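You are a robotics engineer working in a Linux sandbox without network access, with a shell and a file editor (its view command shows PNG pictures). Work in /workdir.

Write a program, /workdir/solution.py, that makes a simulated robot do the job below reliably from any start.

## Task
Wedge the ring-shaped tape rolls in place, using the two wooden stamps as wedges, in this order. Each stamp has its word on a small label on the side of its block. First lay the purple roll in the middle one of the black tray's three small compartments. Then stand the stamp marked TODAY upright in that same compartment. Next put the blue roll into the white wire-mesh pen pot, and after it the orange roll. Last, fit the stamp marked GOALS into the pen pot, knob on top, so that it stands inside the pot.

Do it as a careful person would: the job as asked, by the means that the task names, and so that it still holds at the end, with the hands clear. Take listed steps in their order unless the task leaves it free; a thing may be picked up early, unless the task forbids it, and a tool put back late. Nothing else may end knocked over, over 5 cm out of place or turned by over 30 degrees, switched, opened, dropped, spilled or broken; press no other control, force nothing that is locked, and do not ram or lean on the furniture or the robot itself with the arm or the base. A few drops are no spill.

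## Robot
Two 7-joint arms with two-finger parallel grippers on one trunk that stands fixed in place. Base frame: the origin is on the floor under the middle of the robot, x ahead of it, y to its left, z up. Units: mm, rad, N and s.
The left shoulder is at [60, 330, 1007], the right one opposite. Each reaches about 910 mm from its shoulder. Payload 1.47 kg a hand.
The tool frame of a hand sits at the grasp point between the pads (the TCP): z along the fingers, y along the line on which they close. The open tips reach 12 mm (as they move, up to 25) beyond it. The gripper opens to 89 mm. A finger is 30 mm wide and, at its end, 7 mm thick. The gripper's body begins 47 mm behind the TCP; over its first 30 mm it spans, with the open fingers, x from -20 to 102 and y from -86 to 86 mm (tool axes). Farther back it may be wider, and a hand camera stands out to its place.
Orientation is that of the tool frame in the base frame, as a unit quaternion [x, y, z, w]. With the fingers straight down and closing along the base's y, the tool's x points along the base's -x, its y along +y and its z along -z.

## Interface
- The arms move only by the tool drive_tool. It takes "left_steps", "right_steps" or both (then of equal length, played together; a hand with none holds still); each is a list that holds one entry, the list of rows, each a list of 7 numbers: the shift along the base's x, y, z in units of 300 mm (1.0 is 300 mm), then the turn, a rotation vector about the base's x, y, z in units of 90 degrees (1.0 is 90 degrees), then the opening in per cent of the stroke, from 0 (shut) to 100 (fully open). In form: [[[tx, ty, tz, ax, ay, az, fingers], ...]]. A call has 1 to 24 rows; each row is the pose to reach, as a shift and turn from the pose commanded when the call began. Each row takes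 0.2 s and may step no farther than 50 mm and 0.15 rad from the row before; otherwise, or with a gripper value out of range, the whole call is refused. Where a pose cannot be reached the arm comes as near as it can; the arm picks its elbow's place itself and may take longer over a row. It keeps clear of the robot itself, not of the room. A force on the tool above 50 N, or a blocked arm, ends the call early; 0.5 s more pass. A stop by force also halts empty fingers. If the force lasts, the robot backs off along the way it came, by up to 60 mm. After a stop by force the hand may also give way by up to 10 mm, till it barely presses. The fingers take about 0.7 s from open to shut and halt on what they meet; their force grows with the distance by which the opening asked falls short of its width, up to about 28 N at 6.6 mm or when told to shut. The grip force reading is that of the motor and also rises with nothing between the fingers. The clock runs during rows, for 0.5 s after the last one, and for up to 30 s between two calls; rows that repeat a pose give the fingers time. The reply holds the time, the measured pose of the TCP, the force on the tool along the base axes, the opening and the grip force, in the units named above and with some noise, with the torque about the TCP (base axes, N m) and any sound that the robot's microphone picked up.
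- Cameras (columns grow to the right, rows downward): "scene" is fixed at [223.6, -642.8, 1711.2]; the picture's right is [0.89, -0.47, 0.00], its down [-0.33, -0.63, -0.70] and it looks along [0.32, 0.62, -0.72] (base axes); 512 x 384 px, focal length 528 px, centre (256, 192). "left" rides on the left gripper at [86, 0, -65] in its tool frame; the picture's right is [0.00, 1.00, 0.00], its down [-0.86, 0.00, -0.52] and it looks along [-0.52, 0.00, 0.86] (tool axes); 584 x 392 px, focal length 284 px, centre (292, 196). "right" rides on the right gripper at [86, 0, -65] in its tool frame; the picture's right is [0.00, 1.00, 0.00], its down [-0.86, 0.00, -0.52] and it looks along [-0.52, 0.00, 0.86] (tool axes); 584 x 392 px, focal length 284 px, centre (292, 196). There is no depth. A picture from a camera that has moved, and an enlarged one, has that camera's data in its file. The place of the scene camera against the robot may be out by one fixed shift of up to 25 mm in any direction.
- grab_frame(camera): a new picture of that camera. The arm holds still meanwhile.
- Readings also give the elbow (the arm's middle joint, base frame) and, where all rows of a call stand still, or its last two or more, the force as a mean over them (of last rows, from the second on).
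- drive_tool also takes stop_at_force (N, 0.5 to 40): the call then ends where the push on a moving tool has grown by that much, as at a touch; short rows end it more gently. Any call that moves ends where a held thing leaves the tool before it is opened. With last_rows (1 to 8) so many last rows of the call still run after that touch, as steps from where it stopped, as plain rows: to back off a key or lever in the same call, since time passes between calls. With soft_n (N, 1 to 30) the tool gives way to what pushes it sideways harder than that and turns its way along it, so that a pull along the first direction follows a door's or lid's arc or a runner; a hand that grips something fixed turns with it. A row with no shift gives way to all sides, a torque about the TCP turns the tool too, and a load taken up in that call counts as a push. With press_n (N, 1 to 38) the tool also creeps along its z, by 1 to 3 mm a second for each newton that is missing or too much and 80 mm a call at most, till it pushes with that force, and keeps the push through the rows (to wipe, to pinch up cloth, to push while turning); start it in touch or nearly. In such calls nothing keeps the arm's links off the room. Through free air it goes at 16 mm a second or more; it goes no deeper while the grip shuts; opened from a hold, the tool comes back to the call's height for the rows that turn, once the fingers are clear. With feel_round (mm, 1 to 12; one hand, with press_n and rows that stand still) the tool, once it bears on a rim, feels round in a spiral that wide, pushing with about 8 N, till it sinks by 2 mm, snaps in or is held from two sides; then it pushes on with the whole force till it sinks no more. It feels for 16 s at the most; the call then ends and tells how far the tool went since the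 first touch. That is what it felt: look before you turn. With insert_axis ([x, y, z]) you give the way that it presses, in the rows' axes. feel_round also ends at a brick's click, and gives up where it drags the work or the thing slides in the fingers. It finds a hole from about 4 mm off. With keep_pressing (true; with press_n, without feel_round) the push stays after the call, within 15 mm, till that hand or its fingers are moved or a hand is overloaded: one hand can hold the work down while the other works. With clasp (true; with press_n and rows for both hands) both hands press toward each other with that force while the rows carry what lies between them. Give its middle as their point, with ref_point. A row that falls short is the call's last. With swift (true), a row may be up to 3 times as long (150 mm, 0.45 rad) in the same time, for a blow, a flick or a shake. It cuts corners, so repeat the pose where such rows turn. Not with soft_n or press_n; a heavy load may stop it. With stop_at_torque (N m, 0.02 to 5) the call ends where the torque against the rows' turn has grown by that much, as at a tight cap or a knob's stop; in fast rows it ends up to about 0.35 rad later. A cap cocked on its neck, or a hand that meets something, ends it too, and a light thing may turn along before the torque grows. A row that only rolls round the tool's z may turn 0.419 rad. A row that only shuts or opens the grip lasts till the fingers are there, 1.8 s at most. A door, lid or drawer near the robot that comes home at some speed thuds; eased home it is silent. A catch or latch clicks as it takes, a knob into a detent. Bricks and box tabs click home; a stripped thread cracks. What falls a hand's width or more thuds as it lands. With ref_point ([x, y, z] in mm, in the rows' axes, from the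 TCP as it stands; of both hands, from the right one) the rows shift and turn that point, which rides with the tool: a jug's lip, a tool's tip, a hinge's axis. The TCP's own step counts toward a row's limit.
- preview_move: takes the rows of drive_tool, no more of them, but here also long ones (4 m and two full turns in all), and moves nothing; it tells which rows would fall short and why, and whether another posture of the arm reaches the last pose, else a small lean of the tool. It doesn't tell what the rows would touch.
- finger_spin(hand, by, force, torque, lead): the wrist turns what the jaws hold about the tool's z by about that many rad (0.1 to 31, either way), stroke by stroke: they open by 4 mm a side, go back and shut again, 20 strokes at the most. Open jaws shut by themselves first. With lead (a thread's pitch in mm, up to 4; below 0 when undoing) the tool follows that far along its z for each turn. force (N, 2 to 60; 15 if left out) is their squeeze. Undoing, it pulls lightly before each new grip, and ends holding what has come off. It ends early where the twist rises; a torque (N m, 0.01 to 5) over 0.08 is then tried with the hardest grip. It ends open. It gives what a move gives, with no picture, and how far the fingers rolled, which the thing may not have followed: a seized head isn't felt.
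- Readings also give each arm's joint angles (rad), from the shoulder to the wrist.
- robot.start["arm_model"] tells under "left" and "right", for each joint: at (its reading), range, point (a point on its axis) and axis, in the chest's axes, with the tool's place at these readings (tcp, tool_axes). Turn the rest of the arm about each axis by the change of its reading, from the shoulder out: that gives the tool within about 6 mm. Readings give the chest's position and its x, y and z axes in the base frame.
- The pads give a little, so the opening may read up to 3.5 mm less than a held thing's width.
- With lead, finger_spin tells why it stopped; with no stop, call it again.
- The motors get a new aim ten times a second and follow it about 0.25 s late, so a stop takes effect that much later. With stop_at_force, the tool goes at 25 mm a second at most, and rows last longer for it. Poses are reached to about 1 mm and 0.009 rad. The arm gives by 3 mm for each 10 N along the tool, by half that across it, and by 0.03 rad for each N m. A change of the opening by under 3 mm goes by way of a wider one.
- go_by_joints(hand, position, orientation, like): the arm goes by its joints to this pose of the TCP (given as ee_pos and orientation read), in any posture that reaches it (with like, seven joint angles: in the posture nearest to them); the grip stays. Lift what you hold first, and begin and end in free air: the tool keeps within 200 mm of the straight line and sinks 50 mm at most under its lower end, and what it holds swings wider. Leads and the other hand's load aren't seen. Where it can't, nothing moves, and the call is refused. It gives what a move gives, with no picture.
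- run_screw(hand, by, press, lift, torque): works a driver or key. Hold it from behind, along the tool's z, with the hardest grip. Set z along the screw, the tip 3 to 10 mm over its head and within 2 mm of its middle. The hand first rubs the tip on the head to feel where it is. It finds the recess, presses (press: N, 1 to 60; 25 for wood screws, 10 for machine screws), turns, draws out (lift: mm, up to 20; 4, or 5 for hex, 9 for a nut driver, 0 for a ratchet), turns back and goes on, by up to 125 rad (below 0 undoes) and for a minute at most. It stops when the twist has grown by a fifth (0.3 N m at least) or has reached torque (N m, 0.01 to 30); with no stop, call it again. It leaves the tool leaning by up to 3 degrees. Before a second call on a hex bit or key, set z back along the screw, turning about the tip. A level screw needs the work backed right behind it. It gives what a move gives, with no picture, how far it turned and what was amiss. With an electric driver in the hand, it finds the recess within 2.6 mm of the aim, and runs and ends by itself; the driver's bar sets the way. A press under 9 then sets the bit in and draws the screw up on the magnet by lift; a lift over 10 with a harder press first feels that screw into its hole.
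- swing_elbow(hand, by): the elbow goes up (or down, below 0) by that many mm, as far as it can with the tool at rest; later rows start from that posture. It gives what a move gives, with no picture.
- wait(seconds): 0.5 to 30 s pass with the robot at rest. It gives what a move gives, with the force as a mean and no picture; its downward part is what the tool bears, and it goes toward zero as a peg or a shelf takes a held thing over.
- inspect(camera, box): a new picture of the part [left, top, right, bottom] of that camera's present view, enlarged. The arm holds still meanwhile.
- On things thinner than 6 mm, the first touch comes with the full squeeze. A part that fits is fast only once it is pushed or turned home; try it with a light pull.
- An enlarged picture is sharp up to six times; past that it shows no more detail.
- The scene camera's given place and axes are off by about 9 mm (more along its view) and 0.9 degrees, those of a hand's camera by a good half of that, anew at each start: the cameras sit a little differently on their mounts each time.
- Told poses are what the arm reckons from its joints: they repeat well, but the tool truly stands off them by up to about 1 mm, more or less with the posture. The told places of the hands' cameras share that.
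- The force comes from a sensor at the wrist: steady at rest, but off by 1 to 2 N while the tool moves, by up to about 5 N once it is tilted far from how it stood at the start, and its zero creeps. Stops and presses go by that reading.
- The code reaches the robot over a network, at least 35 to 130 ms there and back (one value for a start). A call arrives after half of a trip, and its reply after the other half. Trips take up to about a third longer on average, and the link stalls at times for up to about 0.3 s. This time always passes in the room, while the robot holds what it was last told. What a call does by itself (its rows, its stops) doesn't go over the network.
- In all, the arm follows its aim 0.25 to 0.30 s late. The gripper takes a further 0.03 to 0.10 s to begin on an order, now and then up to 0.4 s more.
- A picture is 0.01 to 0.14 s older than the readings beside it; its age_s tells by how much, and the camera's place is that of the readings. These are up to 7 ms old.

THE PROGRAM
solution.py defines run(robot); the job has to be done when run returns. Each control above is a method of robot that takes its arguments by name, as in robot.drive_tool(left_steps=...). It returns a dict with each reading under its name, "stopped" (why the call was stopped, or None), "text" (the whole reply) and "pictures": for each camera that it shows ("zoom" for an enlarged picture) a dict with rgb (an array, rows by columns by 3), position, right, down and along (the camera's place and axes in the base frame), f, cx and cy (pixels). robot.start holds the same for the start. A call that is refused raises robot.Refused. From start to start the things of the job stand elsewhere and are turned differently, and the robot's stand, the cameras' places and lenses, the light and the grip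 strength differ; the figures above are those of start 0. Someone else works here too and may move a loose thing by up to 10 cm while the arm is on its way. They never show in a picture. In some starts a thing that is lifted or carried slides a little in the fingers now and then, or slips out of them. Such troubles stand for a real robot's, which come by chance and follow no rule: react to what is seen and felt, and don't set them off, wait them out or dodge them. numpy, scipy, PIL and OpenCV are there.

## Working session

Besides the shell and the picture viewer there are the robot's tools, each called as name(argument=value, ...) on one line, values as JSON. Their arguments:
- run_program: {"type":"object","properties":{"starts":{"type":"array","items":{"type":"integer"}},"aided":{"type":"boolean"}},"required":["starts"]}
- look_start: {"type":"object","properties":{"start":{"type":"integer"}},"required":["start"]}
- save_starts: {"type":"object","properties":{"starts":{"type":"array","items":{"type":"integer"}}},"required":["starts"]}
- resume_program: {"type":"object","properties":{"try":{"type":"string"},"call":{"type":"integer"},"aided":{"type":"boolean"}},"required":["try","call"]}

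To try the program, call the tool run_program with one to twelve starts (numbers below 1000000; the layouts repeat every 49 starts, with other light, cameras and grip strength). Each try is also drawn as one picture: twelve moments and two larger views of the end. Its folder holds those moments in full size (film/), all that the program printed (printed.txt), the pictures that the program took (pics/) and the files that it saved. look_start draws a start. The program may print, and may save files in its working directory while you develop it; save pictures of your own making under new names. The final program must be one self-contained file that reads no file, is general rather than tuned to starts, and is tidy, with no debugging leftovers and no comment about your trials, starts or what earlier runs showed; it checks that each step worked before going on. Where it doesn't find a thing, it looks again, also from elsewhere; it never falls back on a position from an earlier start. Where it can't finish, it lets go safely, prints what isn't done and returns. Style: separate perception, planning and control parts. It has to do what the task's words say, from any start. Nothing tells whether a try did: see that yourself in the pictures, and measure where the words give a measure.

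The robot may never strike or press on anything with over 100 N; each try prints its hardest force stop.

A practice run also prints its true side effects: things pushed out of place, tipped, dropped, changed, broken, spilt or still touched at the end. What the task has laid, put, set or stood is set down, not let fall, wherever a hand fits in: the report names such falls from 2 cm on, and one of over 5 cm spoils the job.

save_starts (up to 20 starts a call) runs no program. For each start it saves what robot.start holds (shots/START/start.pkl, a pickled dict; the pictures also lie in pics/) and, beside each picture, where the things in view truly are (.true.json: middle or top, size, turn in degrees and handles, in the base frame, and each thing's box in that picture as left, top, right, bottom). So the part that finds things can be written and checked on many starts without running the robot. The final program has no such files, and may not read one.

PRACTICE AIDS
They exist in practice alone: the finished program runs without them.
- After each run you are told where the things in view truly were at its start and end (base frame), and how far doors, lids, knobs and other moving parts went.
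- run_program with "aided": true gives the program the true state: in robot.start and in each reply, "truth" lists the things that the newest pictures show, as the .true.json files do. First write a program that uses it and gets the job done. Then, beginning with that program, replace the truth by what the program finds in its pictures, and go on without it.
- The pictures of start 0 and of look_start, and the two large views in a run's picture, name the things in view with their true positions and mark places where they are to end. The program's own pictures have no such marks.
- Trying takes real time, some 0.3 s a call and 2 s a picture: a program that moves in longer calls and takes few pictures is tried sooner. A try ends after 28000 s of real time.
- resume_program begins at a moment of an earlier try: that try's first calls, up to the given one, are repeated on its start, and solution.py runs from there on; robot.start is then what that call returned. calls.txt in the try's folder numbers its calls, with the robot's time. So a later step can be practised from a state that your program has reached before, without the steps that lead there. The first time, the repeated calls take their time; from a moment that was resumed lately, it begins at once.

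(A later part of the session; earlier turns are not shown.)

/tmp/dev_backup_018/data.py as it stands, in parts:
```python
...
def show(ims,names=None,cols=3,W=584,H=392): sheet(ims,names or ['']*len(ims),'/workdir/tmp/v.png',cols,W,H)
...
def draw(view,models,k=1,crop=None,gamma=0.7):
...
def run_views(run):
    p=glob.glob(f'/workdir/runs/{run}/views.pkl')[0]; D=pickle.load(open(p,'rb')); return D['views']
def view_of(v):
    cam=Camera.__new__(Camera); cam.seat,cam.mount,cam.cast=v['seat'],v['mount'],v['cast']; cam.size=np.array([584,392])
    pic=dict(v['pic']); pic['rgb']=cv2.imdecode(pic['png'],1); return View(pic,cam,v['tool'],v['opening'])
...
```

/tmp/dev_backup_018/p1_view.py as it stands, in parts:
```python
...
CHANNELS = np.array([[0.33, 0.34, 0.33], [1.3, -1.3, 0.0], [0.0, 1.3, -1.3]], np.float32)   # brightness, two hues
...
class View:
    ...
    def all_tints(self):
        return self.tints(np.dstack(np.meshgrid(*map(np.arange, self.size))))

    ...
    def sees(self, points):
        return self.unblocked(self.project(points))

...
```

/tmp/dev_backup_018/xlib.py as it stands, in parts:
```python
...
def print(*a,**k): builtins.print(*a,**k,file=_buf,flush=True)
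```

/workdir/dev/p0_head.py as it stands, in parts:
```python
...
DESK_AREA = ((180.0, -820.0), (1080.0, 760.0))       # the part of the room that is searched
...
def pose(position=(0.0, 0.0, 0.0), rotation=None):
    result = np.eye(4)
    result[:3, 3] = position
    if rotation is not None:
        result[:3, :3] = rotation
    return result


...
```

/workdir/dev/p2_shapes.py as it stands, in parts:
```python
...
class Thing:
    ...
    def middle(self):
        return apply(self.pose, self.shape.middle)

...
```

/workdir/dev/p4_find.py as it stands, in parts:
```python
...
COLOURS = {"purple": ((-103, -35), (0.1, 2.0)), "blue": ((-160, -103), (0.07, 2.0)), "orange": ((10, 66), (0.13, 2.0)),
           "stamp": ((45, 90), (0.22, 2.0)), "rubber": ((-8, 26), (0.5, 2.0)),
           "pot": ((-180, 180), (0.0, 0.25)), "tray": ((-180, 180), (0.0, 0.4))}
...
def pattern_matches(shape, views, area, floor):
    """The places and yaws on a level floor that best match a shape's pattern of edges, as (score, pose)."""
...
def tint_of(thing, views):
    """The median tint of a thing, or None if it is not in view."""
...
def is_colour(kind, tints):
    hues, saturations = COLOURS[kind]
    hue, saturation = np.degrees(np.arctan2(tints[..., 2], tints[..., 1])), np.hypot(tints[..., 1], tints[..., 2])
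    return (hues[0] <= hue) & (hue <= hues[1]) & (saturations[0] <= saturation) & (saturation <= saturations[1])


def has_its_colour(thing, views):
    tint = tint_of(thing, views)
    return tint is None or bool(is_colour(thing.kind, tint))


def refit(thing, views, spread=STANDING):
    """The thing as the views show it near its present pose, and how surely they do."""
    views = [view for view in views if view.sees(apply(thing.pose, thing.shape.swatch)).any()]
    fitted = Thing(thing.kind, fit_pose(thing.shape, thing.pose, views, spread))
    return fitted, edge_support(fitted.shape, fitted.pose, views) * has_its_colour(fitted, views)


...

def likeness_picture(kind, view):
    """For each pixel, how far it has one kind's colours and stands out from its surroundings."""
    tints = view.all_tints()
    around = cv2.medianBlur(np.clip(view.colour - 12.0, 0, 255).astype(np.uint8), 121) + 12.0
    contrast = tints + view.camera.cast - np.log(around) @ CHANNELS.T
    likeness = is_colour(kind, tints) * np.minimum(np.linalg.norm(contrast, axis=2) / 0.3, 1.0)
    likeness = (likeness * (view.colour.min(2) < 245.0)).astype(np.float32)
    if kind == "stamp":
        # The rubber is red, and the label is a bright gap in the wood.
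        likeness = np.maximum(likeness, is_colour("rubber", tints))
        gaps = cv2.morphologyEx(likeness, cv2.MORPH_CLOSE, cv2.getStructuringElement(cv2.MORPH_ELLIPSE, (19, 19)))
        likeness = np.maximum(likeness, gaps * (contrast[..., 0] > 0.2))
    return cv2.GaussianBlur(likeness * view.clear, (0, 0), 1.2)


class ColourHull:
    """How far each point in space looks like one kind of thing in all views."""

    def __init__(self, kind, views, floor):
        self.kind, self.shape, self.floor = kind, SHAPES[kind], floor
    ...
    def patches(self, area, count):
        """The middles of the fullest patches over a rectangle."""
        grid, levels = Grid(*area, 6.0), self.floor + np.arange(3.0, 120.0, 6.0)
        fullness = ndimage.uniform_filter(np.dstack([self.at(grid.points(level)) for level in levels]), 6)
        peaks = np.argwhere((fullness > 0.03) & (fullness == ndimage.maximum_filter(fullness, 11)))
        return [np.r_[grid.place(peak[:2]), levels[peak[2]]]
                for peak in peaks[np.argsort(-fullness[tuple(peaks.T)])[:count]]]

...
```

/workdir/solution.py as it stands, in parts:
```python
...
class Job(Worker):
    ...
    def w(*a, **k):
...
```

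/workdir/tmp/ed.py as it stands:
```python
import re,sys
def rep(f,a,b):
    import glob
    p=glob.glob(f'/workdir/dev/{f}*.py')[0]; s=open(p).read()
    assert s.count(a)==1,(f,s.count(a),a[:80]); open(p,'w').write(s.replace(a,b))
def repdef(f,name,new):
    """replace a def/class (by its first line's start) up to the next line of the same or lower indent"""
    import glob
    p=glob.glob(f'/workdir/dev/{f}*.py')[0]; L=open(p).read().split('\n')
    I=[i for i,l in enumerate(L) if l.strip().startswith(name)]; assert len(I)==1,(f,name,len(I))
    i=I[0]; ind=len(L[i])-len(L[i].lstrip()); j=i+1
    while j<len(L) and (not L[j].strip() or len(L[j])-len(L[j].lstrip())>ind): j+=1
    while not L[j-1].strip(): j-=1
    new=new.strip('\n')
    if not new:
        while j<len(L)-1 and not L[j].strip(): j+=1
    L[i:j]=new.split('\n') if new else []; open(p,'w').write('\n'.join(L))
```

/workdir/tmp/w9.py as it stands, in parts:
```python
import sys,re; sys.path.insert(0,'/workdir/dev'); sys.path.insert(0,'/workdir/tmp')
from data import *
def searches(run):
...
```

```bash
cd /workdir && cat > tmp/e34.py <<'EOF'
from ed import *
repdef('p4','def likeness_picture','''
def likeness_picture(kind, view):
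    """For each pixel, how far it has one kind's colours and stands out from its surroundings and from the desk."""
    tints = view.all_tints()
    around = cv2.medianBlur(np.clip(view.colour - 12.0, 0, 255).astype(np.uint8), 121) + 12.0
    contrast, wood = tints + view.camera.cast - np.log(around) @ CHANNELS.T, tints[is_colour("desk", tints)]
    standing_out = np.linalg.norm(contrast, axis=2)
    if len(wood) > 20000:
        against_desk = np.maximum(tints - np.median(wood, 0), [0.0, -np.inf, -np.inf]) * [0.8, 1.5, 1.5]
        standing_out = np.minimum(standing_out, np.linalg.norm(against_desk, axis=2))
    likeness = is_colour(kind, tints) * np.clip(standing_out / 0.2 - 0.5, 0.0, 1.0) * (view.colour.min(2) < 245.0)
    likeness = likeness.astype(np.float32)
    if kind == "stamp":
        # The rubber is red, and the label is a bright gap in the wood.
        likeness = np.maximum(likeness, is_colour("rubber", tints))
        gaps = cv2.morphologyEx(likeness, cv2.MORPH_CLOSE, cv2.getStructuringElement(cv2.MORPH_ELLIPSE, (19, 19)))
        likeness = np.maximum(likeness, gaps * (contrast[..., 0] > 0.2))
    return cv2.GaussianBlur(likeness * view.clear, (0, 0), 1.2)
''')
rep('p4','''"rubber": ((-8, 26), (0.5, 2.0)),''','''"rubber": ((-8, 26), (0.5, 2.0)), "desk": ((20, 50), (0.2, 0.6)),''')
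EOF
cd tmp && python3 e34.py && cd .. && python3 tmp/w9.py 018 019_start18 019_start19 019_start2 | sed 's/np.float64//g' | cut -c1-170; grep -n "take_in" -A8 runs/019_start19/log.txt | cut -c1-120 | head -24
```

```text
018_start12 23 TODAY [(0.73, 0.9, 642, 70, 769, 117)] 1.5
018_start16 16 purple [(0.88, 0.67, 716, -120, 764, 0), (0.85, 0.61, 717, -120, 760, 0)] 1.1
018_start16 31 TODAY [(0.46, 0.79, 650, -190, 765, 134), (0.25, 0.73, 697, -214, 766, 160), ((0.17), 0.39, 874, -255, 810, 147)] 2.4
018_start16 34 TODAY [(0.76, 0.84, 651, -191, 765, 109), (0.25, 0.58, 517, -408, 761, 135), (0.21, 0.58, 533, -435, 765, 144)] 3.2
018_start17 16 purple [(0.85, 0.64, 640, -109, 763, 0), (0.64, 0.56, 640, -109, 759, 0)] 1.4
018_start17 31 TODAY [(0.71, 0.85, 615, -277, 810, 0), (0.71, 0.85, 615, -277, 810, 0), (0.24, 0.71, 599, -277, 762, 144), ((0.15), 0.27, 415, -19, 786, 121), ((0.0), 0.0
018_start17 50 orange [(0.83, 0.69, 641, 310, 754, 0), (0.83, 0.69, 641, 310, 754, 0), ((0.34), 0.37, 436, 147, 800, 60), (0.17, 0.57, 413, 116, 763, 35)] 2.2
018_start6 16 purple [(0.85, 0.6, 691, -131, 775, 48), ((0.28), 0.37, 692, -129, 759, 0)] 1.4
018_start6 21 purple [(0.85, 0.66, 710, -37, 763, 0), (0.77, 0.59, 709, -37, 759, 0)] 1.5
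018_start6 36 TODAY [(0.18, 0.55, 651, -306, 765, 150), ((0.16), 0.47, 659, -321, 810, 0), ((0.09), 0.34, 558, -416, 786, 139), ((0.08), 0.34, 570, -400, 818, 23), ((0.0)
018_start6 39 TODAY [(0.22, 0.7, 664, -306, 769, 136), ((0.1), 0.36, 553, -427, 761, 157), ((0.09), 0.29, 413, -153, 789, 145), ((0.0), 0.0, 603, -422, 810, 0)] 2.3
018_start6 43 TODAY [(0.59, 0.85, 669, -352, 765, 112), (0.25, 0.65, 562, -464, 764, 142), (0.22, 0.62, 553, -430, 761, 162), ((0.0), 0.0, 741, -486, 810, 0)] 2.6
018_start6 47 TODAY [(0.39, 0.56, 966, -587, 810, 104), (0.36, 0.57, 991, -602, 803, 93), ((0.3), 0.51, 944, -572, 820, 114)] 2.5
018_start6 64 TODAY [(0.7, 0.89, 729, -370, 765, 92), (0.31, 0.67, 556, -435, 765, 152), (0.26, 0.55, 546, -482, 765, 107), ((0.0), 0.01, 800, -249, 810, 0)] 2.4
018_start6 67 TODAY [(0.61, 0.79, 729, -369, 766, 103), (0.28, 0.67, 557, -434, 765, 160), (0.23, 0.6, 558, -464, 765, 163)] 2.4
018_start6 87 orange [((0.78), 0.53, 568, 426, 754, 0), ((0.77), 0.53, 568, 426, 754, 0), ((0.21), 0.2, 415, 515, 770, 67), ((0.07), 0.24, 666, 524, 771, 77)] 2.7
019_start18 18 purple [(0.86, 0.64, 503, -129, 764, 0), ((0.42), 0.48, 503, -130, 760, 0), ((0.11), 0.24, 524, -23, 866, 43)] 2.4
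019_start18 33 blue [(0.63, 0.59, 636, 250, 761, 1), ((0.35), 0.41, 635, 250, 757, 0), ((0.19), 0.27, 586, 241, 872, 45), ((0.06), 0.18, 427, 233, 769, 39)] 3.5
019_start18 36 blue [(0.69, 0.55, 636, 251, 762, 1), ((0.3), 0.37, 636, 247, 757, 0), ((0.23), 0.27, 599, 243, 887, 36), ((0.1), 0.3, 578, 228, 867, 17)] 2.6
019_start18 41 orange [((0.18), 0.39, 528, 85, 840, 87), ((0.12), 0.31, 439, 231, 824, 24), ((0.11), 0.3, 516, 156, 768, 45)] 2.8
019_start18 44 orange [((0.22), 0.45, 509, -21, 811, 68), ((0.16), 0.39, 515, -21, 775, 78)] 2.9
019_start18 47 orange [((0.16), 0.29, 548, 166, 904, 49), ((0.11), 0.26, 533, 84, 860, 85), ((0.1), 0.2, 659, 135, 765, 49)] 2.9
019_start18 50 orange [((0.25), 0.24, 359, 435, 771, 82), ((0.23), 0.42, 432, 176, 830, 53), ((0.21), 0.23, 359, 153, 768, 81)] 2.5
019_start18 53 orange [((0.11), 0.2, 368, 181, 883, 53), ((0.08), 0.14, 362, 193, 775, 62)] 2.0
019_start18 66 orange [] 0.2
019_start18 77 orange [((0.2), 0.46, 464, -6, 889, 79), ((0.16), 0.44, 515, -19, 772, 72)] 3.2
019_start19 24 purple [(0.84, 0.57, 553, -16, 764, 0), ((0.28), 0.4, 551, -17, 760, 0), ((0.13), 0.23, 552, 49, 848, 47), ((0.07), 0.26, 632, -22, 873, 57)] 3.1
019_start19 35 TODAY [(0.67, 0.88, 546, -231, 765, 132), (0.27, 0.63, 555, -188, 799, 46), ((0.13), 0.33, 436, -1, 813, 72), ((0.0), 0.0, 754, -38, 811, 0)] 2.5
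019_start19 38 TODAY [(0.66, 0.88, 546, -232, 765, 131), (0.22, 0.59, 553, -192, 794, 166), ((0.22), 0.49, 570, -204, 833, 55)] 2.1
019_start19 46 TODAY [(0.74, 0.84, 513, 105, 766, 90), ((0.14), 0.42, 549, 98, 788, 118), ((0.13), 0.52, 560, 90, 765, 142)] 2.1
019_start19 55 blue [((0.27), 0.37, 591, 181, 856, 33), ((0.18), 0.29, 625, 180, 878, 33), ((0.05), 0.36, 725, 136, 782, 80)] 2.2
019_start19 58 blue [((0.57), 0.52, 665, 178, 762, 2), ((0.09), 0.22, 635, 230, 772, 71)] 1.8
019_start19 67 GOALS [(0.7, 0.85, 769, 52, 765, 108), (0.25, 0.64, 583, -22, 766, 136)] 3.1
019_start21 24 TODAY [(0.67, 0.87, 556, -73, 793, 66), ((0.23), 0.42, 542, 0, 815, 69), ((0.2), 0.46, 539, -29, 785, 154)] 2.6
019_start21 27 TODAY [(0.69, 0.86, 556, -72, 794, 65)] 1.3
019_start22 21 TODAY [(0.35, 0.6, 796, -19, 778, 132), (0.32, 0.61, 771, -15, 812, 25), (0.3, 0.69, 773, 25, 769, 110)] 1.4
019_start22 23 TODAY [(0.75, 0.94, 773, 27, 769, 118)] 1.0
019_start22 33 TODAY [(0.76, 0.92, 542, -60, 766, 89), ((0.1), 0.35, 604, -229, 807, 109), ((0.09), 0.32, 609, -279, 783, 128)] 3.3
019_start22 42 blue [((0.49), 0.44, 601, 356, 774, 50), ((0.08), 0.32, 418, 263, 781, 66), ((0.05), 0.32, 431, 266, 809, 67)] 2.6
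019_start22 45 blue [((0.59), 0.51, 601, 356, 774, 50), ((0.11), 0.18, 663, 326, 846, 46)] 2.4
019_start22 54 GOALS [(0.63, 0.89, 569, -77, 766, 90), ((0.13), 0.32, 530, 97, 859, 125)] 2.2
019_start22 57 GOALS [(0.65, 0.87, 569, -76, 766, 89), ((0.13), 0.37, 614, -86, 800, 73), ((0.12), 0.31, 532, -54, 855, 143)] 2.5
019_start22 71 GOALS [(0.47, 0.59, 635, 343, 838, 24), ((0.11), 0.28, 667, 327, 796, 104), ((0.04), 0.34, 440, 443, 822, 55), ((0.0), 0.0, 746, 468, 810, 0)] 2.5
019_start22 74 GOALS [(0.69, 0.77, 635, 343, 838, 21)] 1.3
30:  41.6 c28    = take_in (V,V,V,..12) -> None  cpu 5.7
31-  48.9 c29    . go_by r   [330.0 -520.3 1040.2 y-40 l25 r0] w 88.7 F [0.4, 0.0, -0.4] q -0.6 -0.9 0.0 2.7 -0.1 0.9 0.
32-  48.9 c30    VIEW 12
33-  50.8 c31    . go_by r   [600.0 -559.4 1059.9 y-20 l35 r0] w 88.7 F [-0.2, -0.1, -0.6] q -0.4 -0.0 -0.0 2.1 0.1 0.5 
34-  50.8 c32    VIEW 13
35-  52.5 c33    . go_by r   [640.1 -228.8 1060.1 y10 l45 r-0] w 88.7 F [0.3, 0.0, -0.8] q 0.2 -0.1 0.0 2.2 0.0 0.2 0.0 
36-  52.5 c34    VIEW 14
37-  54.1 c35    . go_by r   [379.9 -200.1 1041.0 y20 l25 r-0] w 88.7 F [-0.3, -0.2, 0.2] q 0.4 -0.8 0.0 2.7 -0.0 0.9 0.
38-  54.1 c36    VIEW 15
--
49:  65.6 c46    = take_in (V,V,V,..20) -> None 
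50-            tray [571.2 -79.2 749.7 y178.9 t0.0]
51-            pot [654.8 178.9 749.7 y-0.0 t0.0]
52-            purple [694.2 -274.1 749.7 y-0.0 t0.0]
53-            blue [560.4 233.1 749.7 y0.0 t0.0]
54-            orange [698.8 517.3 749.7 y0.0 t0.0]
55-            TODAY [516.6 -484.1 749.7 y105.2 t0.0]
56-            GOALS [591.8 -505.2 749.7 y27.7 t0.0] cpu 17.4
57-  65.6 c46  > do_step purple RollInCell
```

```bash
cd /workdir && cat > tmp/e35.py <<'EOF'
from ed import *
rep('p4','if len(wood) > 20000:','if kind == "orange" and len(wood) > 20000:')
EOF
cd tmp && python3 e35.py && cd .. && cat > tmp/x1.py <<'EOF'
import sys; sys.path.insert(0,'/workdir/dev'); sys.path.insert(0,'/workdir/tmp')
from data import *
from w9 import scene_at, searches
run='019_start18'; V=run_views(run); k=41; W=[view_of(v) for v in V[k-2:k+1]]
_,_,lo,hi,_=[s for s in searches(run) if s[1]==k][0]
H=ColourHull('orange',W,749.9); print(np.round(H.patches((lo,hi),12)))
ims=[draw(w,[]) for w in W]+[np.dstack([p*255]*3).astype(np.uint8) for _,p in H.pictures]
run='019_start19'; V=run_views(run); o=Thing('orange',pose((698.8,517.3,749.7)))
for v in V[:12]: v['cast']=[u for u in V[20:] if u['hand']==v['hand']][0]['cast']; v['mount']=[u for u in V[20:] if u['hand']==v['hand']][0]['mount']
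W=[view_of(v) for v in V[:12]]; S=[w for w in W if w.sees(o.middle[None])[0]]
print(len(S),refit(o,W)[1],tint_of(o,W),[(round(s,2),p[:2,3],has_its_colour(Thing('orange',p),W)) for s,p in pattern_matches(o.shape,W,DESK_AREA,750)[:60] if has_its_colour(Thing('orange',p),W)])
ims+=[draw(w,[(o.shape,o.pose)]) for w in S[:3]]
show(ims,None,3,438,294)
EOF
python3 tmp/x1.py
```

```text
[[530.  72. 867.]
 [500. 138. 753.]
 [452. 258. 837.]
 [452. 432. 837.]
 [494. 282. 867.]
 [620. 276. 771.]
 [500. 432. 867.]
 [542. 174. 867.]
 [692. 132. 777.]
 [644.  72. 867.]
 [596. 258. 867.]
 [746. 174. 759.]]
3 0.6145226042219162 [4.81 0.31 0.3 ] [(np.float32(0.82), array([698., 516.]), True), (np.float32(0.33), array([ 574., -518.]), True), (np.float32(0.28), array([ 608., -510.]), True), (np.float32(0.28), array([750., 282.]), True), (np.float32(0.23), array([ 512., -470.]), True), (np.float32(0.23), array([ 706., -520.]), True), (np.float32(0.22), array([214., 422.]), True), (np.float32(0.22), array([900., 470.]), True), (np.float32(0.22), array([1062., -628.]), True), (np.float32(0.22), array([1078., -542.]), True), (np.float32(0.2), array([ 522., -500.]), True), (np.float32(0.2), array([1032., -614.]), True), (np.float32(0.2), array([1074., -580.]), True), (np.float32(0.19), array([752., 366.]), True), (np.float32(0.19), array([714., 478.]), True), (np.float32(0.19), array([754., 510.]), True), (np.float32(0.18), array([ 522., -578.]), True), (np.float32(0.18), array([788., 304.]), True), (np.float32(0.18), array([ 480., -472.]), True)]
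```

View /workdir/tmp/v.png

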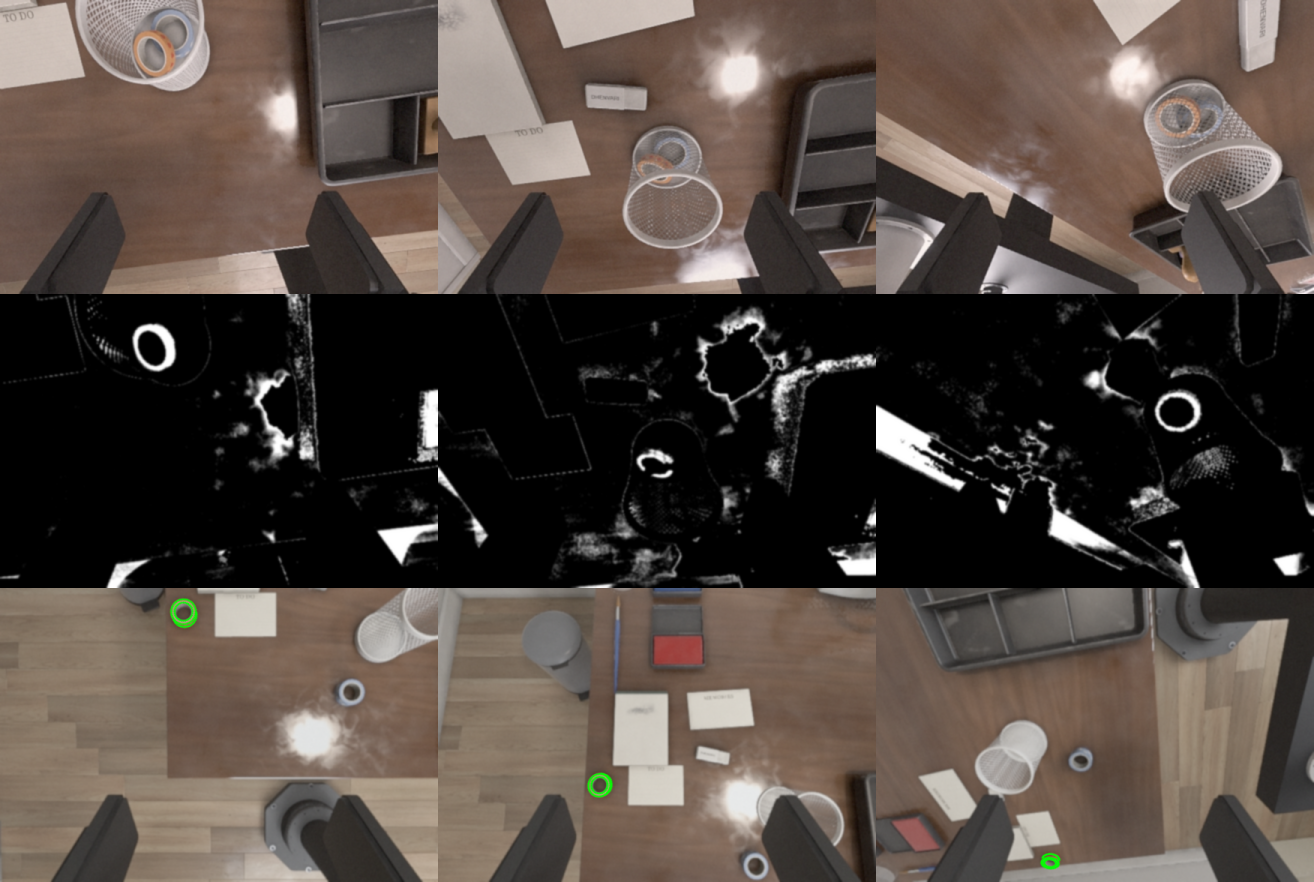

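```bash
cd /workdir && ls dev tmp runs | head -120 && wc -l dev/*.py && cat mk.sh
```

```text
dev:
data.py
p0_head.py
p1_view.py
p2_shapes.py
p3_fit.py
p4_find.py
p5_plan.py
p6_control.py
x1.py
x2.py
x3.py
x4.py
x5.py
x6.py
xlib.py
z_debug.py

runs:
003_start1
004_start20
005_start20
006_start20
006_start9
007_start0
007_start11
007_start13
007_start25
007_start28
007_start3
007_start31
007_start35
007_start36
007_start39
007_start4
007_start6
008_start20
009_start20
009_start3
010_start0
010_start1
010_start25
010_start3
010_start31
010_start9
011_start20
012_start20
013_start10
013_start11
013_start12
013_start13
013_start14
013_start15
013_start2
013_start4
013_start5
013_start6
013_start7
013_start8
014_start5
015_start11
016_start5
017_start11
018_start12
018_start16
018_start17
018_start6
019_start12
019_start16
019_start18
019_start19
019_start21
019_start22

tmp:
_all.py
cam0.pkl
cam11.pkl
cam13.pkl
cam25.pkl
cam28.pkl
cam3.pkl
cam31.pkl
cam35.pkl
cam36.pkl
cam39.pkl
cam4.pkl
cam6.pkl
e1.py
e2.py
e3.py
e30.py
e31.py
e32.py
e33.py
e34.py
e35.py
e4.py
e5.py
e6.py
e7.py
ed.py
ev.sh
log.py
m0.png
m12.png
m24.png
m36.png
mont.py
mount0.pkl
mount11.pkl
mount13.pkl
mount25.pkl
mount28.pkl
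mount3.pkl
mount31.pkl
mount35.pkl
mount36.pkl
mount39.pkl
mount4.pkl
    41 dev/data.py
   127 dev/p0_head.py
   101 dev/p1_view.py
   247 dev/p2_shapes.py
   144 dev/p3_fit.py
   438 dev/p4_find.py
   537 dev/p5_plan.py
   497 dev/p6_control.py
    38 dev/x1.py
    47 dev/x2.py
    32 dev/x3.py
    29 dev/x4.py
    11 dev/x5.py
    17 dev/x6.py
   142 dev/xlib.py
   122 dev/z_debug.py
  2570 total
#!/bin/bash
cd /workdir; cat dev/p[0-9]*.py > solution.py; [ "$1" = d ] && sed "s/^DROPS = 0.0/DROPS = ${2:-0.0}/" dev/z_debug.py >> solution.py; python3 -m py_compile solution.py && wc -l solution.py
```

```bash
cd /workdir && cat dev/p0_head.py dev/p1_view.py dev/p2_shapes.py
```

```text
"""Wedge three tape rolls in place with two stamps.

The program has three parts: perception (cameras, models of the things and their
fitting), planning (reach, clearance, grasps, viewpoints) and control (motions,
skills and the job).  Lengths are in mm; a pose is a 4 x 4 matrix in the base frame.
"""
import itertools
from dataclasses import dataclass

import cv2
import numpy as np
from scipy import ndimage
from scipy.spatial import ConvexHull
from scipy.spatial.transform import Rotation

# ======================================================================================
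# Shapes and poses
# ======================================================================================

HANDS = ("left", "right")
UP = np.array([0.0, 0.0, 1.0])
DESK_HEIGHT = 750.0                                  # usual height; it is measured anyway
DESK_AREA = ((180.0, -820.0), (1080.0, 760.0))       # the part of the room that is searched
FULL_OPENING = 88.9


def pose(position=(0.0, 0.0, 0.0), rotation=None):
    result = np.eye(4)
    result[:3, 3] = position
    if rotation is not None:
        result[:3, :3] = rotation
    return result


def turn(rotation_vector):
    """Rotation matrix of a rotation vector (rad)."""
    return cv2.Rodrigues(np.asarray(rotation_vector, float))[0]


def turn_between(first, second):
    """Rotation vector that takes the first pose's axes to the second's."""
    return Rotation.from_matrix(second[:3, :3] @ first[:3, :3].T).as_rotvec()


def yawed(degrees):
    return turn(UP * np.radians(degrees))


def hand_axes(yaw, lean):
    """Tool axes with the camera's side toward yaw and the fingers leaning that way (degrees)."""
    return yawed(yaw) @ turn([0.0, -np.radians(lean), 0.0]) @ np.diag([1.0, -1.0, -1.0])


def inverse(frame):
    return pose(-frame[:3, :3].T @ frame[:3, 3], frame[:3, :3].T)


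def apply(frame, points):
    return np.asarray(points, float) @ frame[:3, :3].T + frame[:3, 3]


def shifted(frames, shift):
    result = np.array(frames, float)
    result[..., :3, 3] += shift
    return result


def unit(vectors):
    return vectors / np.maximum(np.linalg.norm(vectors, axis=-1, keepdims=True), 1e-9)


def heading(vector):
    return float(np.degrees(np.arctan2(vector[1], vector[0])))


def wrapped(degrees, period=360.0):
    return (degrees + period / 2) % period - period / 2


def tilt(frame):
    """Angle in degrees between a pose's z axis and the vertical."""
    return float(np.degrees(np.arccos(np.clip(frame[2, 2], -1.0, 1.0))))


def distance(first, second):
    """Level distance between two poses."""
    return float(np.linalg.norm(first[:2, 3] - second[:2, 3]))


def spun(frame, step=15.0):
    """A pose in all its turns about its own z axis."""
    return np.array([frame @ pose(rotation=yawed(yaw)) for yaw in np.arange(0.0, 360.0, step)])


def square_around(point, half):
    return point[:2] - half, point[:2] + half


def circle(radius, height, count):
    angles = np.linspace(0.0, 2 * np.pi, count, endpoint=False)
    return np.stack([radius * np.cos(angles), radius * np.sin(angles), np.full(count, height)], 1)


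def box_corners(low, high):
    return np.array(list(itertools.product(*zip(low, high))), float)


def box_wires(low, high, spacing):
    """Points along the twelve edges of a box."""
    ticks = [np.linspace(a, b, int(np.ceil((b - a) / spacing)) + 1) for a, b in zip(low, high)]
    points = np.array(list(itertools.product(*ticks)))
    return points[((points == low) | (points == high)).sum(1) >= 2]


def fingertip(opening):
    """How far the tips reach beyond the TCP: the fingers swing forward as they close."""
    return np.sqrt(55.0 ** 2 - (opening / 2 - 9.0) ** 2) - 29.9


def finger_boxes(opening):
    """Plate, taper, backing, knuckle and links of both fingers as (low, high) in the tool frame."""
    tip, pad = fingertip(opening), opening / 2
    parts = ((15.0, 0.0, 7.5, 0.0, 46.0), (8.5, 7.5, 10.5, 6.0, 12.0), (8.5, 7.5, 13.5, 12.0, 40.0),
             (13.0, 2.0, 20.0, 38.0, 56.0), (13.0, 0.0, 33.0, 52.0, 70.0), (8.0, 20.0, 46.0, 66.0, 100.0))
    return [((-half, min(side * (pad + near), side * (pad + far)), tip - back),
             (half, max(side * (pad + near), side * (pad + far)), tip - front))
            for side in (-1, 1) for half, near, far, front, back in parts]


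# ======================================================================================
# Perception: pictures and cameras
# ======================================================================================

CHANNELS = np.array([[0.33, 0.34, 0.33], [1.3, -1.3, 0.0], [0.0, 1.3, -1.3]], np.float32)   # brightness, two hues


class Camera:
    """A hand camera: its told seat on the tool, the measured error of that, and its colour cast."""

    def __init__(self, picture, tool):
        axes = np.stack([picture["right"], picture["down"], picture["along"]], 1)
        self.seat = inverse(tool) @ pose(picture["position"], Rotation.from_matrix(axes).as_matrix())
        self.size = np.array(np.shape(picture["rgb"])[1::-1])
        self.mount = np.eye(4)
        self.cast = np.zeros(3, np.float32)


class View:
    """One picture of a hand camera, with the pose and opening of that hand."""

    def __init__(self, picture, camera, tool, opening):
        self.camera, self.tool, self.opening, self.told = camera, tool, opening, tool @ camera.seat
        self.colour = cv2.GaussianBlur(np.asarray(picture["rgb"], np.float32) + 12.0, (0, 0), 0.7)
        self.focal = float(picture["f"])
        self.centre = np.array([picture["cx"], picture["cy"]], float) - 0.5
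        self.size = np.array(self.colour.shape[1::-1])
        self.align()

    def align(self):
        """Take over the camera's present mount, and mark the fingers as blocking the view."""
        frame = self.told @ self.camera.mount
        self.eye, self.axes = frame[:3, 3], frame[:3, :3]
        self.clear = np.ones(self.colour.shape[:2], np.uint8)
        for low, high in finger_boxes(self.opening):
            self.hide(apply(self.tool, box_corners(np.subtract(low, 1.0), np.add(high, 1.0))))

    def hide(self, points):
        """Mark the convex body spanned by these points as blocking the view."""
        self.clear[self.outline_mask(points) > 0] = 0

    def outline_mask(self, points):
        mask = np.zeros(self.clear.shape, np.uint8)
        pixels = self.project(points)
        pixels = pixels[np.abs(pixels).max(1) < 2e4]
        if len(pixels) > 2:
            cv2.fillConvexPoly(mask, cv2.convexHull(np.round(pixels).astype(np.int32)), 1)
        return mask

    def project(self, points):
        local = (np.asarray(points, float) - self.eye) @ self.axes
        depth = local[..., 2:]
        return np.where(depth > 5.0, self.centre + self.focal * local[..., :2] / np.maximum(depth, 5.0), -1e5)

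    def sample(self, image, pixels, interpolation=cv2.INTER_LINEAR):
        """Values of an image at any array of pixels; zero outside the picture."""
        flat = pixels.reshape(-1, 2).astype(np.float32)
        padded = np.zeros((-(-max(len(flat), 1) // 1024) * 1024, 2), np.float32)
        padded[:len(flat)] = flat
        values = cv2.remap(image, padded.reshape(-1, 1024, 2), None, interpolation)
        return values.reshape(len(padded), -1)[:len(flat)].reshape(pixels.shape[:-1] + image.shape[2:])

    def tints(self, pixels):
        """Log brightness and two log hues at these pixels, without the camera's cast."""
        return np.log(np.maximum(self.sample(self.colour, pixels), 12.0)) @ CHANNELS.T - self.camera.cast

    def all_tints(self):
        return self.tints(np.dstack(np.meshgrid(*map(np.arange, self.size))))

    def unblocked(self, pixels):
        inside = ((pixels >= 1) & (pixels <= self.size - 2)).all(-1)
        return inside & (self.sample(self.clear, pixels, cv2.INTER_NEAREST) > 0)

    def sees(self, points):
        return self.unblocked(self.project(points))

    def plan_view(self, grid, height):
        """Tints on a level plane as seen from straight above, and where they are known."""
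        pixels = self.project(grid.points(height))
        return self.tints(pixels), self.unblocked(pixels)


class Grid:
    """Square cells over a level rectangle; rows run along x and columns along y."""

    def __init__(self, low, high, cell):
        self.low, self.cell = np.array(low, float), cell
        self.shape = tuple(np.ceil((np.array(high) - self.low) / cell).astype(int) + 1)

    def place(self, index):
        return self.low + np.asarray(index) * self.cell

    def index(self, points):
        cells = np.round((np.asarray(points)[..., :2] - self.low) / self.cell).astype(int)
        return np.clip(cells[..., 0], 0, self.shape[0] - 1), np.clip(cells[..., 1], 0, self.shape[1] - 1)

    def points(self, height):
        places = self.place(np.moveaxis(np.indices(self.shape), 0, -1))
        return np.dstack([places, np.full(self.shape, height)])


# ======================================================================================
# Perception: models of the things
# ======================================================================================
# A model has its origin at the middle of its underside.  It offers
#   edges(eye)  rows of (point, tangent, cue); a signed cue is read along (line of sight x tangent)
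#   pattern     level edges by which it is searched for, at each of its yaws
#   swatch      points that show its colour
#   solids      convex bodies that hide what lies behind them
#   prisms      upright bodies to keep clear of: (x, y, half x, half y, corner radius, wall, top)
# Those that are carried, and so may fall, also offer
#   flesh       points spread through their coloured material
#   lying       their pose when they have toppled on a level floor
#   pinches()   other places to hold them than the usual one: (width, closing axes, points between the pads)

ANY_STEP, BRIGHT_LINE, DARK_INSIDE, GREY_INSIDE = range(4)
SOLID = np.inf                                       # the wall of a prism that is not hollow


def edge_rows(points, tangents, cue=ANY_STEP):
    return np.column_stack([points, np.broadcast_to(tangents, points.shape), np.full(len(points), cue)])


def line_edge(start, end, spacing, cue=ANY_STEP):
    start, end = np.array(start, float), np.array(end, float)
    count = max(2, int(np.linalg.norm(end - start) / spacing))
    return edge_rows(start + np.outer((np.arange(count) + 0.5) / count, end - start), unit(end - start), cue)


def circle_edge(radius, height, count):
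    points = circle(radius, height, count)
    return edge_rows(points, unit(np.cross(UP, points)))


def rectangle_edge(half, height, corner, spacing, cue=ANY_STEP):
    """The four sides of a level rectangle without its corners."""
    (x, y), (u, v) = half, np.subtract(half, corner)
    sides = (((-u, -y), (u, -y)), ((x, -v), (x, v)), ((u, y), (-u, y)), ((-x, v), (-x, -v)))
    return np.vstack([line_edge((*start, height), (*end, height), spacing, cue) for start, end in sides])


def facing(edges, eye):
    """Which points of an upright round wall are turned toward the eye."""
    return np.sum(edges[:, :2] * (eye[:2] - edges[:, :2]), 1) > 0


class Fingers:
    """The outline of both fingers, in the tool frame."""

    PLATE, BACKING, PAD, TIP = (14.6, 7.6), (7.5, 14.0), (15.2, 0.1, -0.4), -1.05

    def __init__(self, opening):
        tip, pad, rows = fingertip(opening) + self.TIP, opening / 2, []
        (plate_x, plate_y), (back_x, back_y), (pad_x, pad_y, pad_z) = self.PLATE, self.BACKING, self.PAD
        lines = (((back_x, back_y, -36), (back_x, back_y, -18)), ((plate_x, plate_y, -12), (plate_x, plate_y, -3)),
                 ((plate_x, plate_y - 1, 0), (plate_x, 3, 0)), ((10, pad_y, -pad_z), (-10, pad_y, -pad_z)),
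                 ((-pad_x, pad_y, -7), (-pad_x, pad_y, -34)))
        for side in (-1, 1):
            for ends in lines:
                start, end = (np.add(ends, [0, pad, tip]) * [1, side, 1])[::side]
                rows.append(line_edge(start, end, 1.0 if abs(start[1] - end[1]) > 0 else 2.0, DARK_INSIDE))
        self.rows = np.vstack(rows)

    def edges(self, eye):
        return self.rows


class Roll:
    """A tape roll on a white core."""

    RADIUS, CORE = 21.0, 15.3

    def __init__(self, height):
        self.height, self.width = height, 2 * self.RADIUS
        self.middle = UP * height / 2
        self.pattern = np.vstack([circle_edge(self.RADIUS, height, 64), circle_edge(self.CORE, height, 64)])
        self.yaws = (0.0,)
        self.lying = pose((0.0, height / 2, self.RADIUS), turn([np.pi / 2, 0.0, 0.0]))
        self.flesh = np.vstack([circle(19.3, z, 16) for z in (1.5, height - 1.5)])
        self.swatch = circle(18.9, height, 24)
        self.solids = [np.vstack([circle(self.RADIUS, z, 16) for z in (0.0, height)])]
        self.prisms = [(0.0, 0.0, 0.0, 0.0, self.RADIUS, SOLID, height)]

    def edges(self, eye):
        near, far = (self.height, 0.0) if eye[2] > self.height / 2 else (0.0, self.height)
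        foot = circle_edge(self.RADIUS, far, 40)
        return np.vstack([circle_edge(self.RADIUS, near, 40), circle_edge(self.CORE, near, 32), foot[facing(foot, eye)]])

    def pinches(self, upward):
        return [(self.height, [UP], [self.middle + 15.0 * unit(upward * [1.0, 1.0, 0.0])])]


class Pot:
    """The wire-mesh pen pot."""

    RADIUS, INNER, HEIGHT, FLOOR = 41.0, 35.5, 98.4, 4.0
    RIM, RIM_HEIGHT, RIM_WIRE, FOOT = 39.5, 96.9, 1.45, 40.4

    def __init__(self):
        self.middle = UP * self.HEIGHT / 2
        self.pattern, self.yaws = circle_edge(self.RIM, self.RIM_HEIGHT, 128), (0.0,)
        self.swatch = circle(self.RIM, self.RIM_HEIGHT, 24)
        self.solids = [np.vstack([circle(self.RADIUS, z, 24) for z in (0.0, self.HEIGHT)])]
        self.prisms = [(0.0, 0.0, 0.0, 0.0, self.RADIUS, self.RADIUS - self.INNER, self.HEIGHT)]

    def edges(self, eye):
        rim, foot = circle_edge(self.RIM, self.RIM_HEIGHT, 60), circle_edge(self.FOOT, 0.5, 48)
        across = self.RIM_WIRE * unit(np.cross(rim[:, :3] - eye, rim[:, 3:6]))
        return np.vstack([edge_rows(rim[:, :3] + side * across, rim[:, 3:6]) for side in (-1, 1)]
                         + [foot[facing(foot, eye)]])


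class Tray:
    """The tray: two long compartments and, along its -y side, three small ones."""

    HALF, HEIGHT, FLOOR, LIP, OUTER_WALL = (150.0, 120.0), 35.0, 4.0, 33.0, 9.2
    LONG_WALLS, CROSS_WALL, WALL_HEIGHT, HALF_WALL = (-35.1, 42.5), 47.0, 30.8, 1.25
    CELL = np.array([0.0, -73.6, FLOOR])             # middle of the middle small compartment
    CELL_END = CROSS_WALL - HALF_WALL                # from there to either of its ends
    MIDDLES = np.array([(-94.5, -73.6), (0.0, -73.6), (94.5, -73.6), (0.0, 3.7), (0.0, 77.3)])     # of all compartments

    def __init__(self):
        (x, y), z = self.HALF, self.WALL_HEIGHT
        self.middle = UP * self.HEIGHT / 2
        self.pattern = np.vstack(
            [rectangle_edge(self.HALF, self.LIP, 14.0, 8.0, GREY_INSIDE)]
            + [line_edge((14 - x, at, z), (x - 14, at, z), 6.0, BRIGHT_LINE) for at in self.LONG_WALLS]
            + [line_edge((at, self.LONG_WALLS[0] - 5, z), (at, 14 - y, z), 2.5, BRIGHT_LINE)
               for at in (-self.CROSS_WALL, self.CROSS_WALL)])
        self.yaws = np.arange(0.0, 360.0, 3.0)
        self.swatch = circle(90.0, 20.0, 24)
        self.solids = [box_corners((-x, -y, 0.0), (x, y, self.HEIGHT))]
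        self.prisms = ([(0.0, 0.0, x, y, 0.0, self.OUTER_WALL, self.HEIGHT), (0.0, 0.0, x, y, 0.0, SOLID, self.FLOOR)]
                       + [(0.0, at, x, self.HALF_WALL, 0.0, SOLID, z) for at in self.LONG_WALLS]
                       + [(at, self.CELL[1], self.HALF_WALL, 38.0, 0.0, SOLID, z)
                          for at in (-self.CROSS_WALL, self.CROSS_WALL)])

    def edges(self, eye):
        return self.pattern


class Stamp:
    """A wooden stamp: a block with a pear-shaped knob."""

    HALF = np.array([31.0, 15.2])
    FOOT, SHOULDER, HEIGHT = 3.0, 16.0, 78.0         # the block lies between foot and shoulder
    KNOB, KNOB_RADIUS = 60.8, 15.9
    NECK, NECK_RADIUS = 32.0, 8.0

    def __init__(self):
        self.height, self.width = self.HEIGHT, 31.0
        self.middle = UP * self.KNOB
        heights = np.linspace(self.SHOULDER, self.KNOB, 9)
        self.balls = np.column_stack([heights, np.interp(heights, (self.NECK, self.KNOB),
                                                         (self.NECK_RADIUS, self.KNOB_RADIUS))])
        self.pattern = rectangle_edge(self.HALF, self.SHOULDER, 1.5, 1.5)
        self.yaws = np.arange(0.0, 180.0, 7.5)
        self.lying = pose((0.0, 35.0, self.HALF[1]), turn([np.pi / 2, 0.0, 0.0]))
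        self.flesh = np.vstack([box_wires((-28.5, -13.0, 5.0), (28.5, 13.0, 14.0), 30.0), circle(5.0, self.NECK, 3),
                                circle(13.5, self.KNOB, 8), circle(6.0, self.KNOB + 12.0, 4)])
        self.swatch = np.vstack([circle(7.0, self.KNOB, 12), circle(2.0, 40.0, 4),
                                 box_corners((-26, -9, self.SHOULDER), (26, 9, self.SHOULDER))])
        head = [circle(self.KNOB_RADIUS * np.cos(a), self.KNOB + self.KNOB_RADIUS * np.sin(a), 12)
                for a in np.radians((-30, 0, 35, 70))]
        self.solids = [box_corners((*-self.HALF, 0.0), (*self.HALF, self.SHOULDER)),
                       np.vstack(head + [circle(self.NECK_RADIUS, self.NECK, 12)]),
                       np.vstack([circle(self.NECK_RADIUS, z, 12) for z in (self.SHOULDER, self.NECK)])]
        self.prisms = [(0.0, 0.0, *self.HALF, 0.0, SOLID, self.SHOULDER),
                       (0.0, 0.0, 0.0, 0.0, self.KNOB_RADIUS, SOLID, self.HEIGHT)]

    def edges(self, eye):
        block = self.block_edges(eye)
        sight = unit(eye - block[:, :3])
        to_ball = np.outer(self.balls[:, 0], UP) - block[:, None, :3]
        along = np.maximum(np.einsum("nbi,ni->nb", to_ball, sight), 0.0)
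        gap = np.linalg.norm(to_ball - along[..., None] * sight[:, None], axis=2)
        return np.vstack([block[(gap > self.balls[:, 1] + 1.0).all(1)], self.knob_edge(eye)])

    def block_edges(self, eye):
        """The block's edges that part a face turned to the eye from one turned away."""
        low, high = np.array([*-self.HALF, self.FOOT]), np.array([*self.HALF, self.SHOULDER])
        bounds, seen, rows = (low, high), (eye < low, eye > high), [np.zeros((0, 7))]
        for axis, first, second in itertools.product(range(3), (0, 1), (0, 1)):
            i, j = (axis + 1) % 3, (axis + 2) % 3
            if seen[first][i] != seen[second][j]:
                start, end = low + 2.5, high - 2.5
                start[i] = end[i] = bounds[first][i] + (0.3 - 0.6 * first)
                start[j] = end[j] = bounds[second][j] + (0.3 - 0.6 * second)
                rows.append(line_edge(start, end, 2.5))
        return np.vstack(rows)

    def knob_edge(self, eye):
        """The outline of the knob's round head."""
        to_eye = eye - self.middle
        ratio, sight = self.KNOB_RADIUS / np.linalg.norm(to_eye), unit(to_eye)
        first = unit(np.cross(sight, np.eye(3)[np.argmin(np.abs(sight))]))
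        around = circle(1.0, 0.0, 40) @ np.array([first, np.cross(sight, first), sight])
        normals = around * np.sqrt(max(1 - ratio ** 2, 0.0)) + sight * ratio
        rows = edge_rows(self.middle + self.KNOB_RADIUS * normals, np.cross(sight, around))
        return rows[normals[:, 2] > -0.25]

    def pinches(self, upward):
        """The knob from any side, and the block across its width, its length or its thickness."""
        (x, y), z = self.HALF, (self.FOOT + self.SHOULDER) / 2
        level = unit(np.cross(upward, UP))
        return [(self.width, circle(1.0, 0.0, 24)[:12] @ [level, np.cross(upward, level), upward], [self.middle]),
                (2 * y, [(0, 1, 0)], [(along, 0, z) for along in (5 - x, 0, x - 5)]),
                (2 * x, [(1, 0, 0)], [(0, across, z) for across in (5 - y, 0, y - 5)]),
                (self.SHOULDER, [UP], [(along, across, self.SHOULDER / 2) for along in (-22, 0, 22) for across in (-y, y)])]


SHAPES = {"tray": Tray(), "pot": Pot(), "purple": Roll(20.0), "blue": Roll(15.0), "orange": Roll(10.0),
          "stamp": Stamp()}


@dataclass(eq=False)
class Thing:
    kind: str
    pose: np.ndarray

    @property
    def shape(self):
        return SHAPES[self.kind]

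    @property
    def middle(self):
        return apply(self.pose, self.shape.middle)

    @property
    def lowest(self):
        return np.vstack(self.solids())[:, 2].min()

    def solids(self):
        return [apply(self.pose, solid) for solid in self.shape.solids]

    def gaps(self, points):
        """About how far points are outside the thing; negative inside it."""
        sides = [ConvexHull(solid).equations for solid in self.solids()]
        return np.min([(points @ planes[:, :3].T + planes[:, 3]).max(-1) for planes in sides], 0)

    def guises(self):
        """The poses that the thing can equally be said to have."""
        if not isinstance(self.shape, Roll):
            return self.pose[None]
        flipped = self.pose @ pose(UP * self.shape.height, turn([np.pi, 0.0, 0.0]))
        return np.concatenate([spun(frame) for frame in (self.pose, flipped) if tilt(frame) < 120.0])
```

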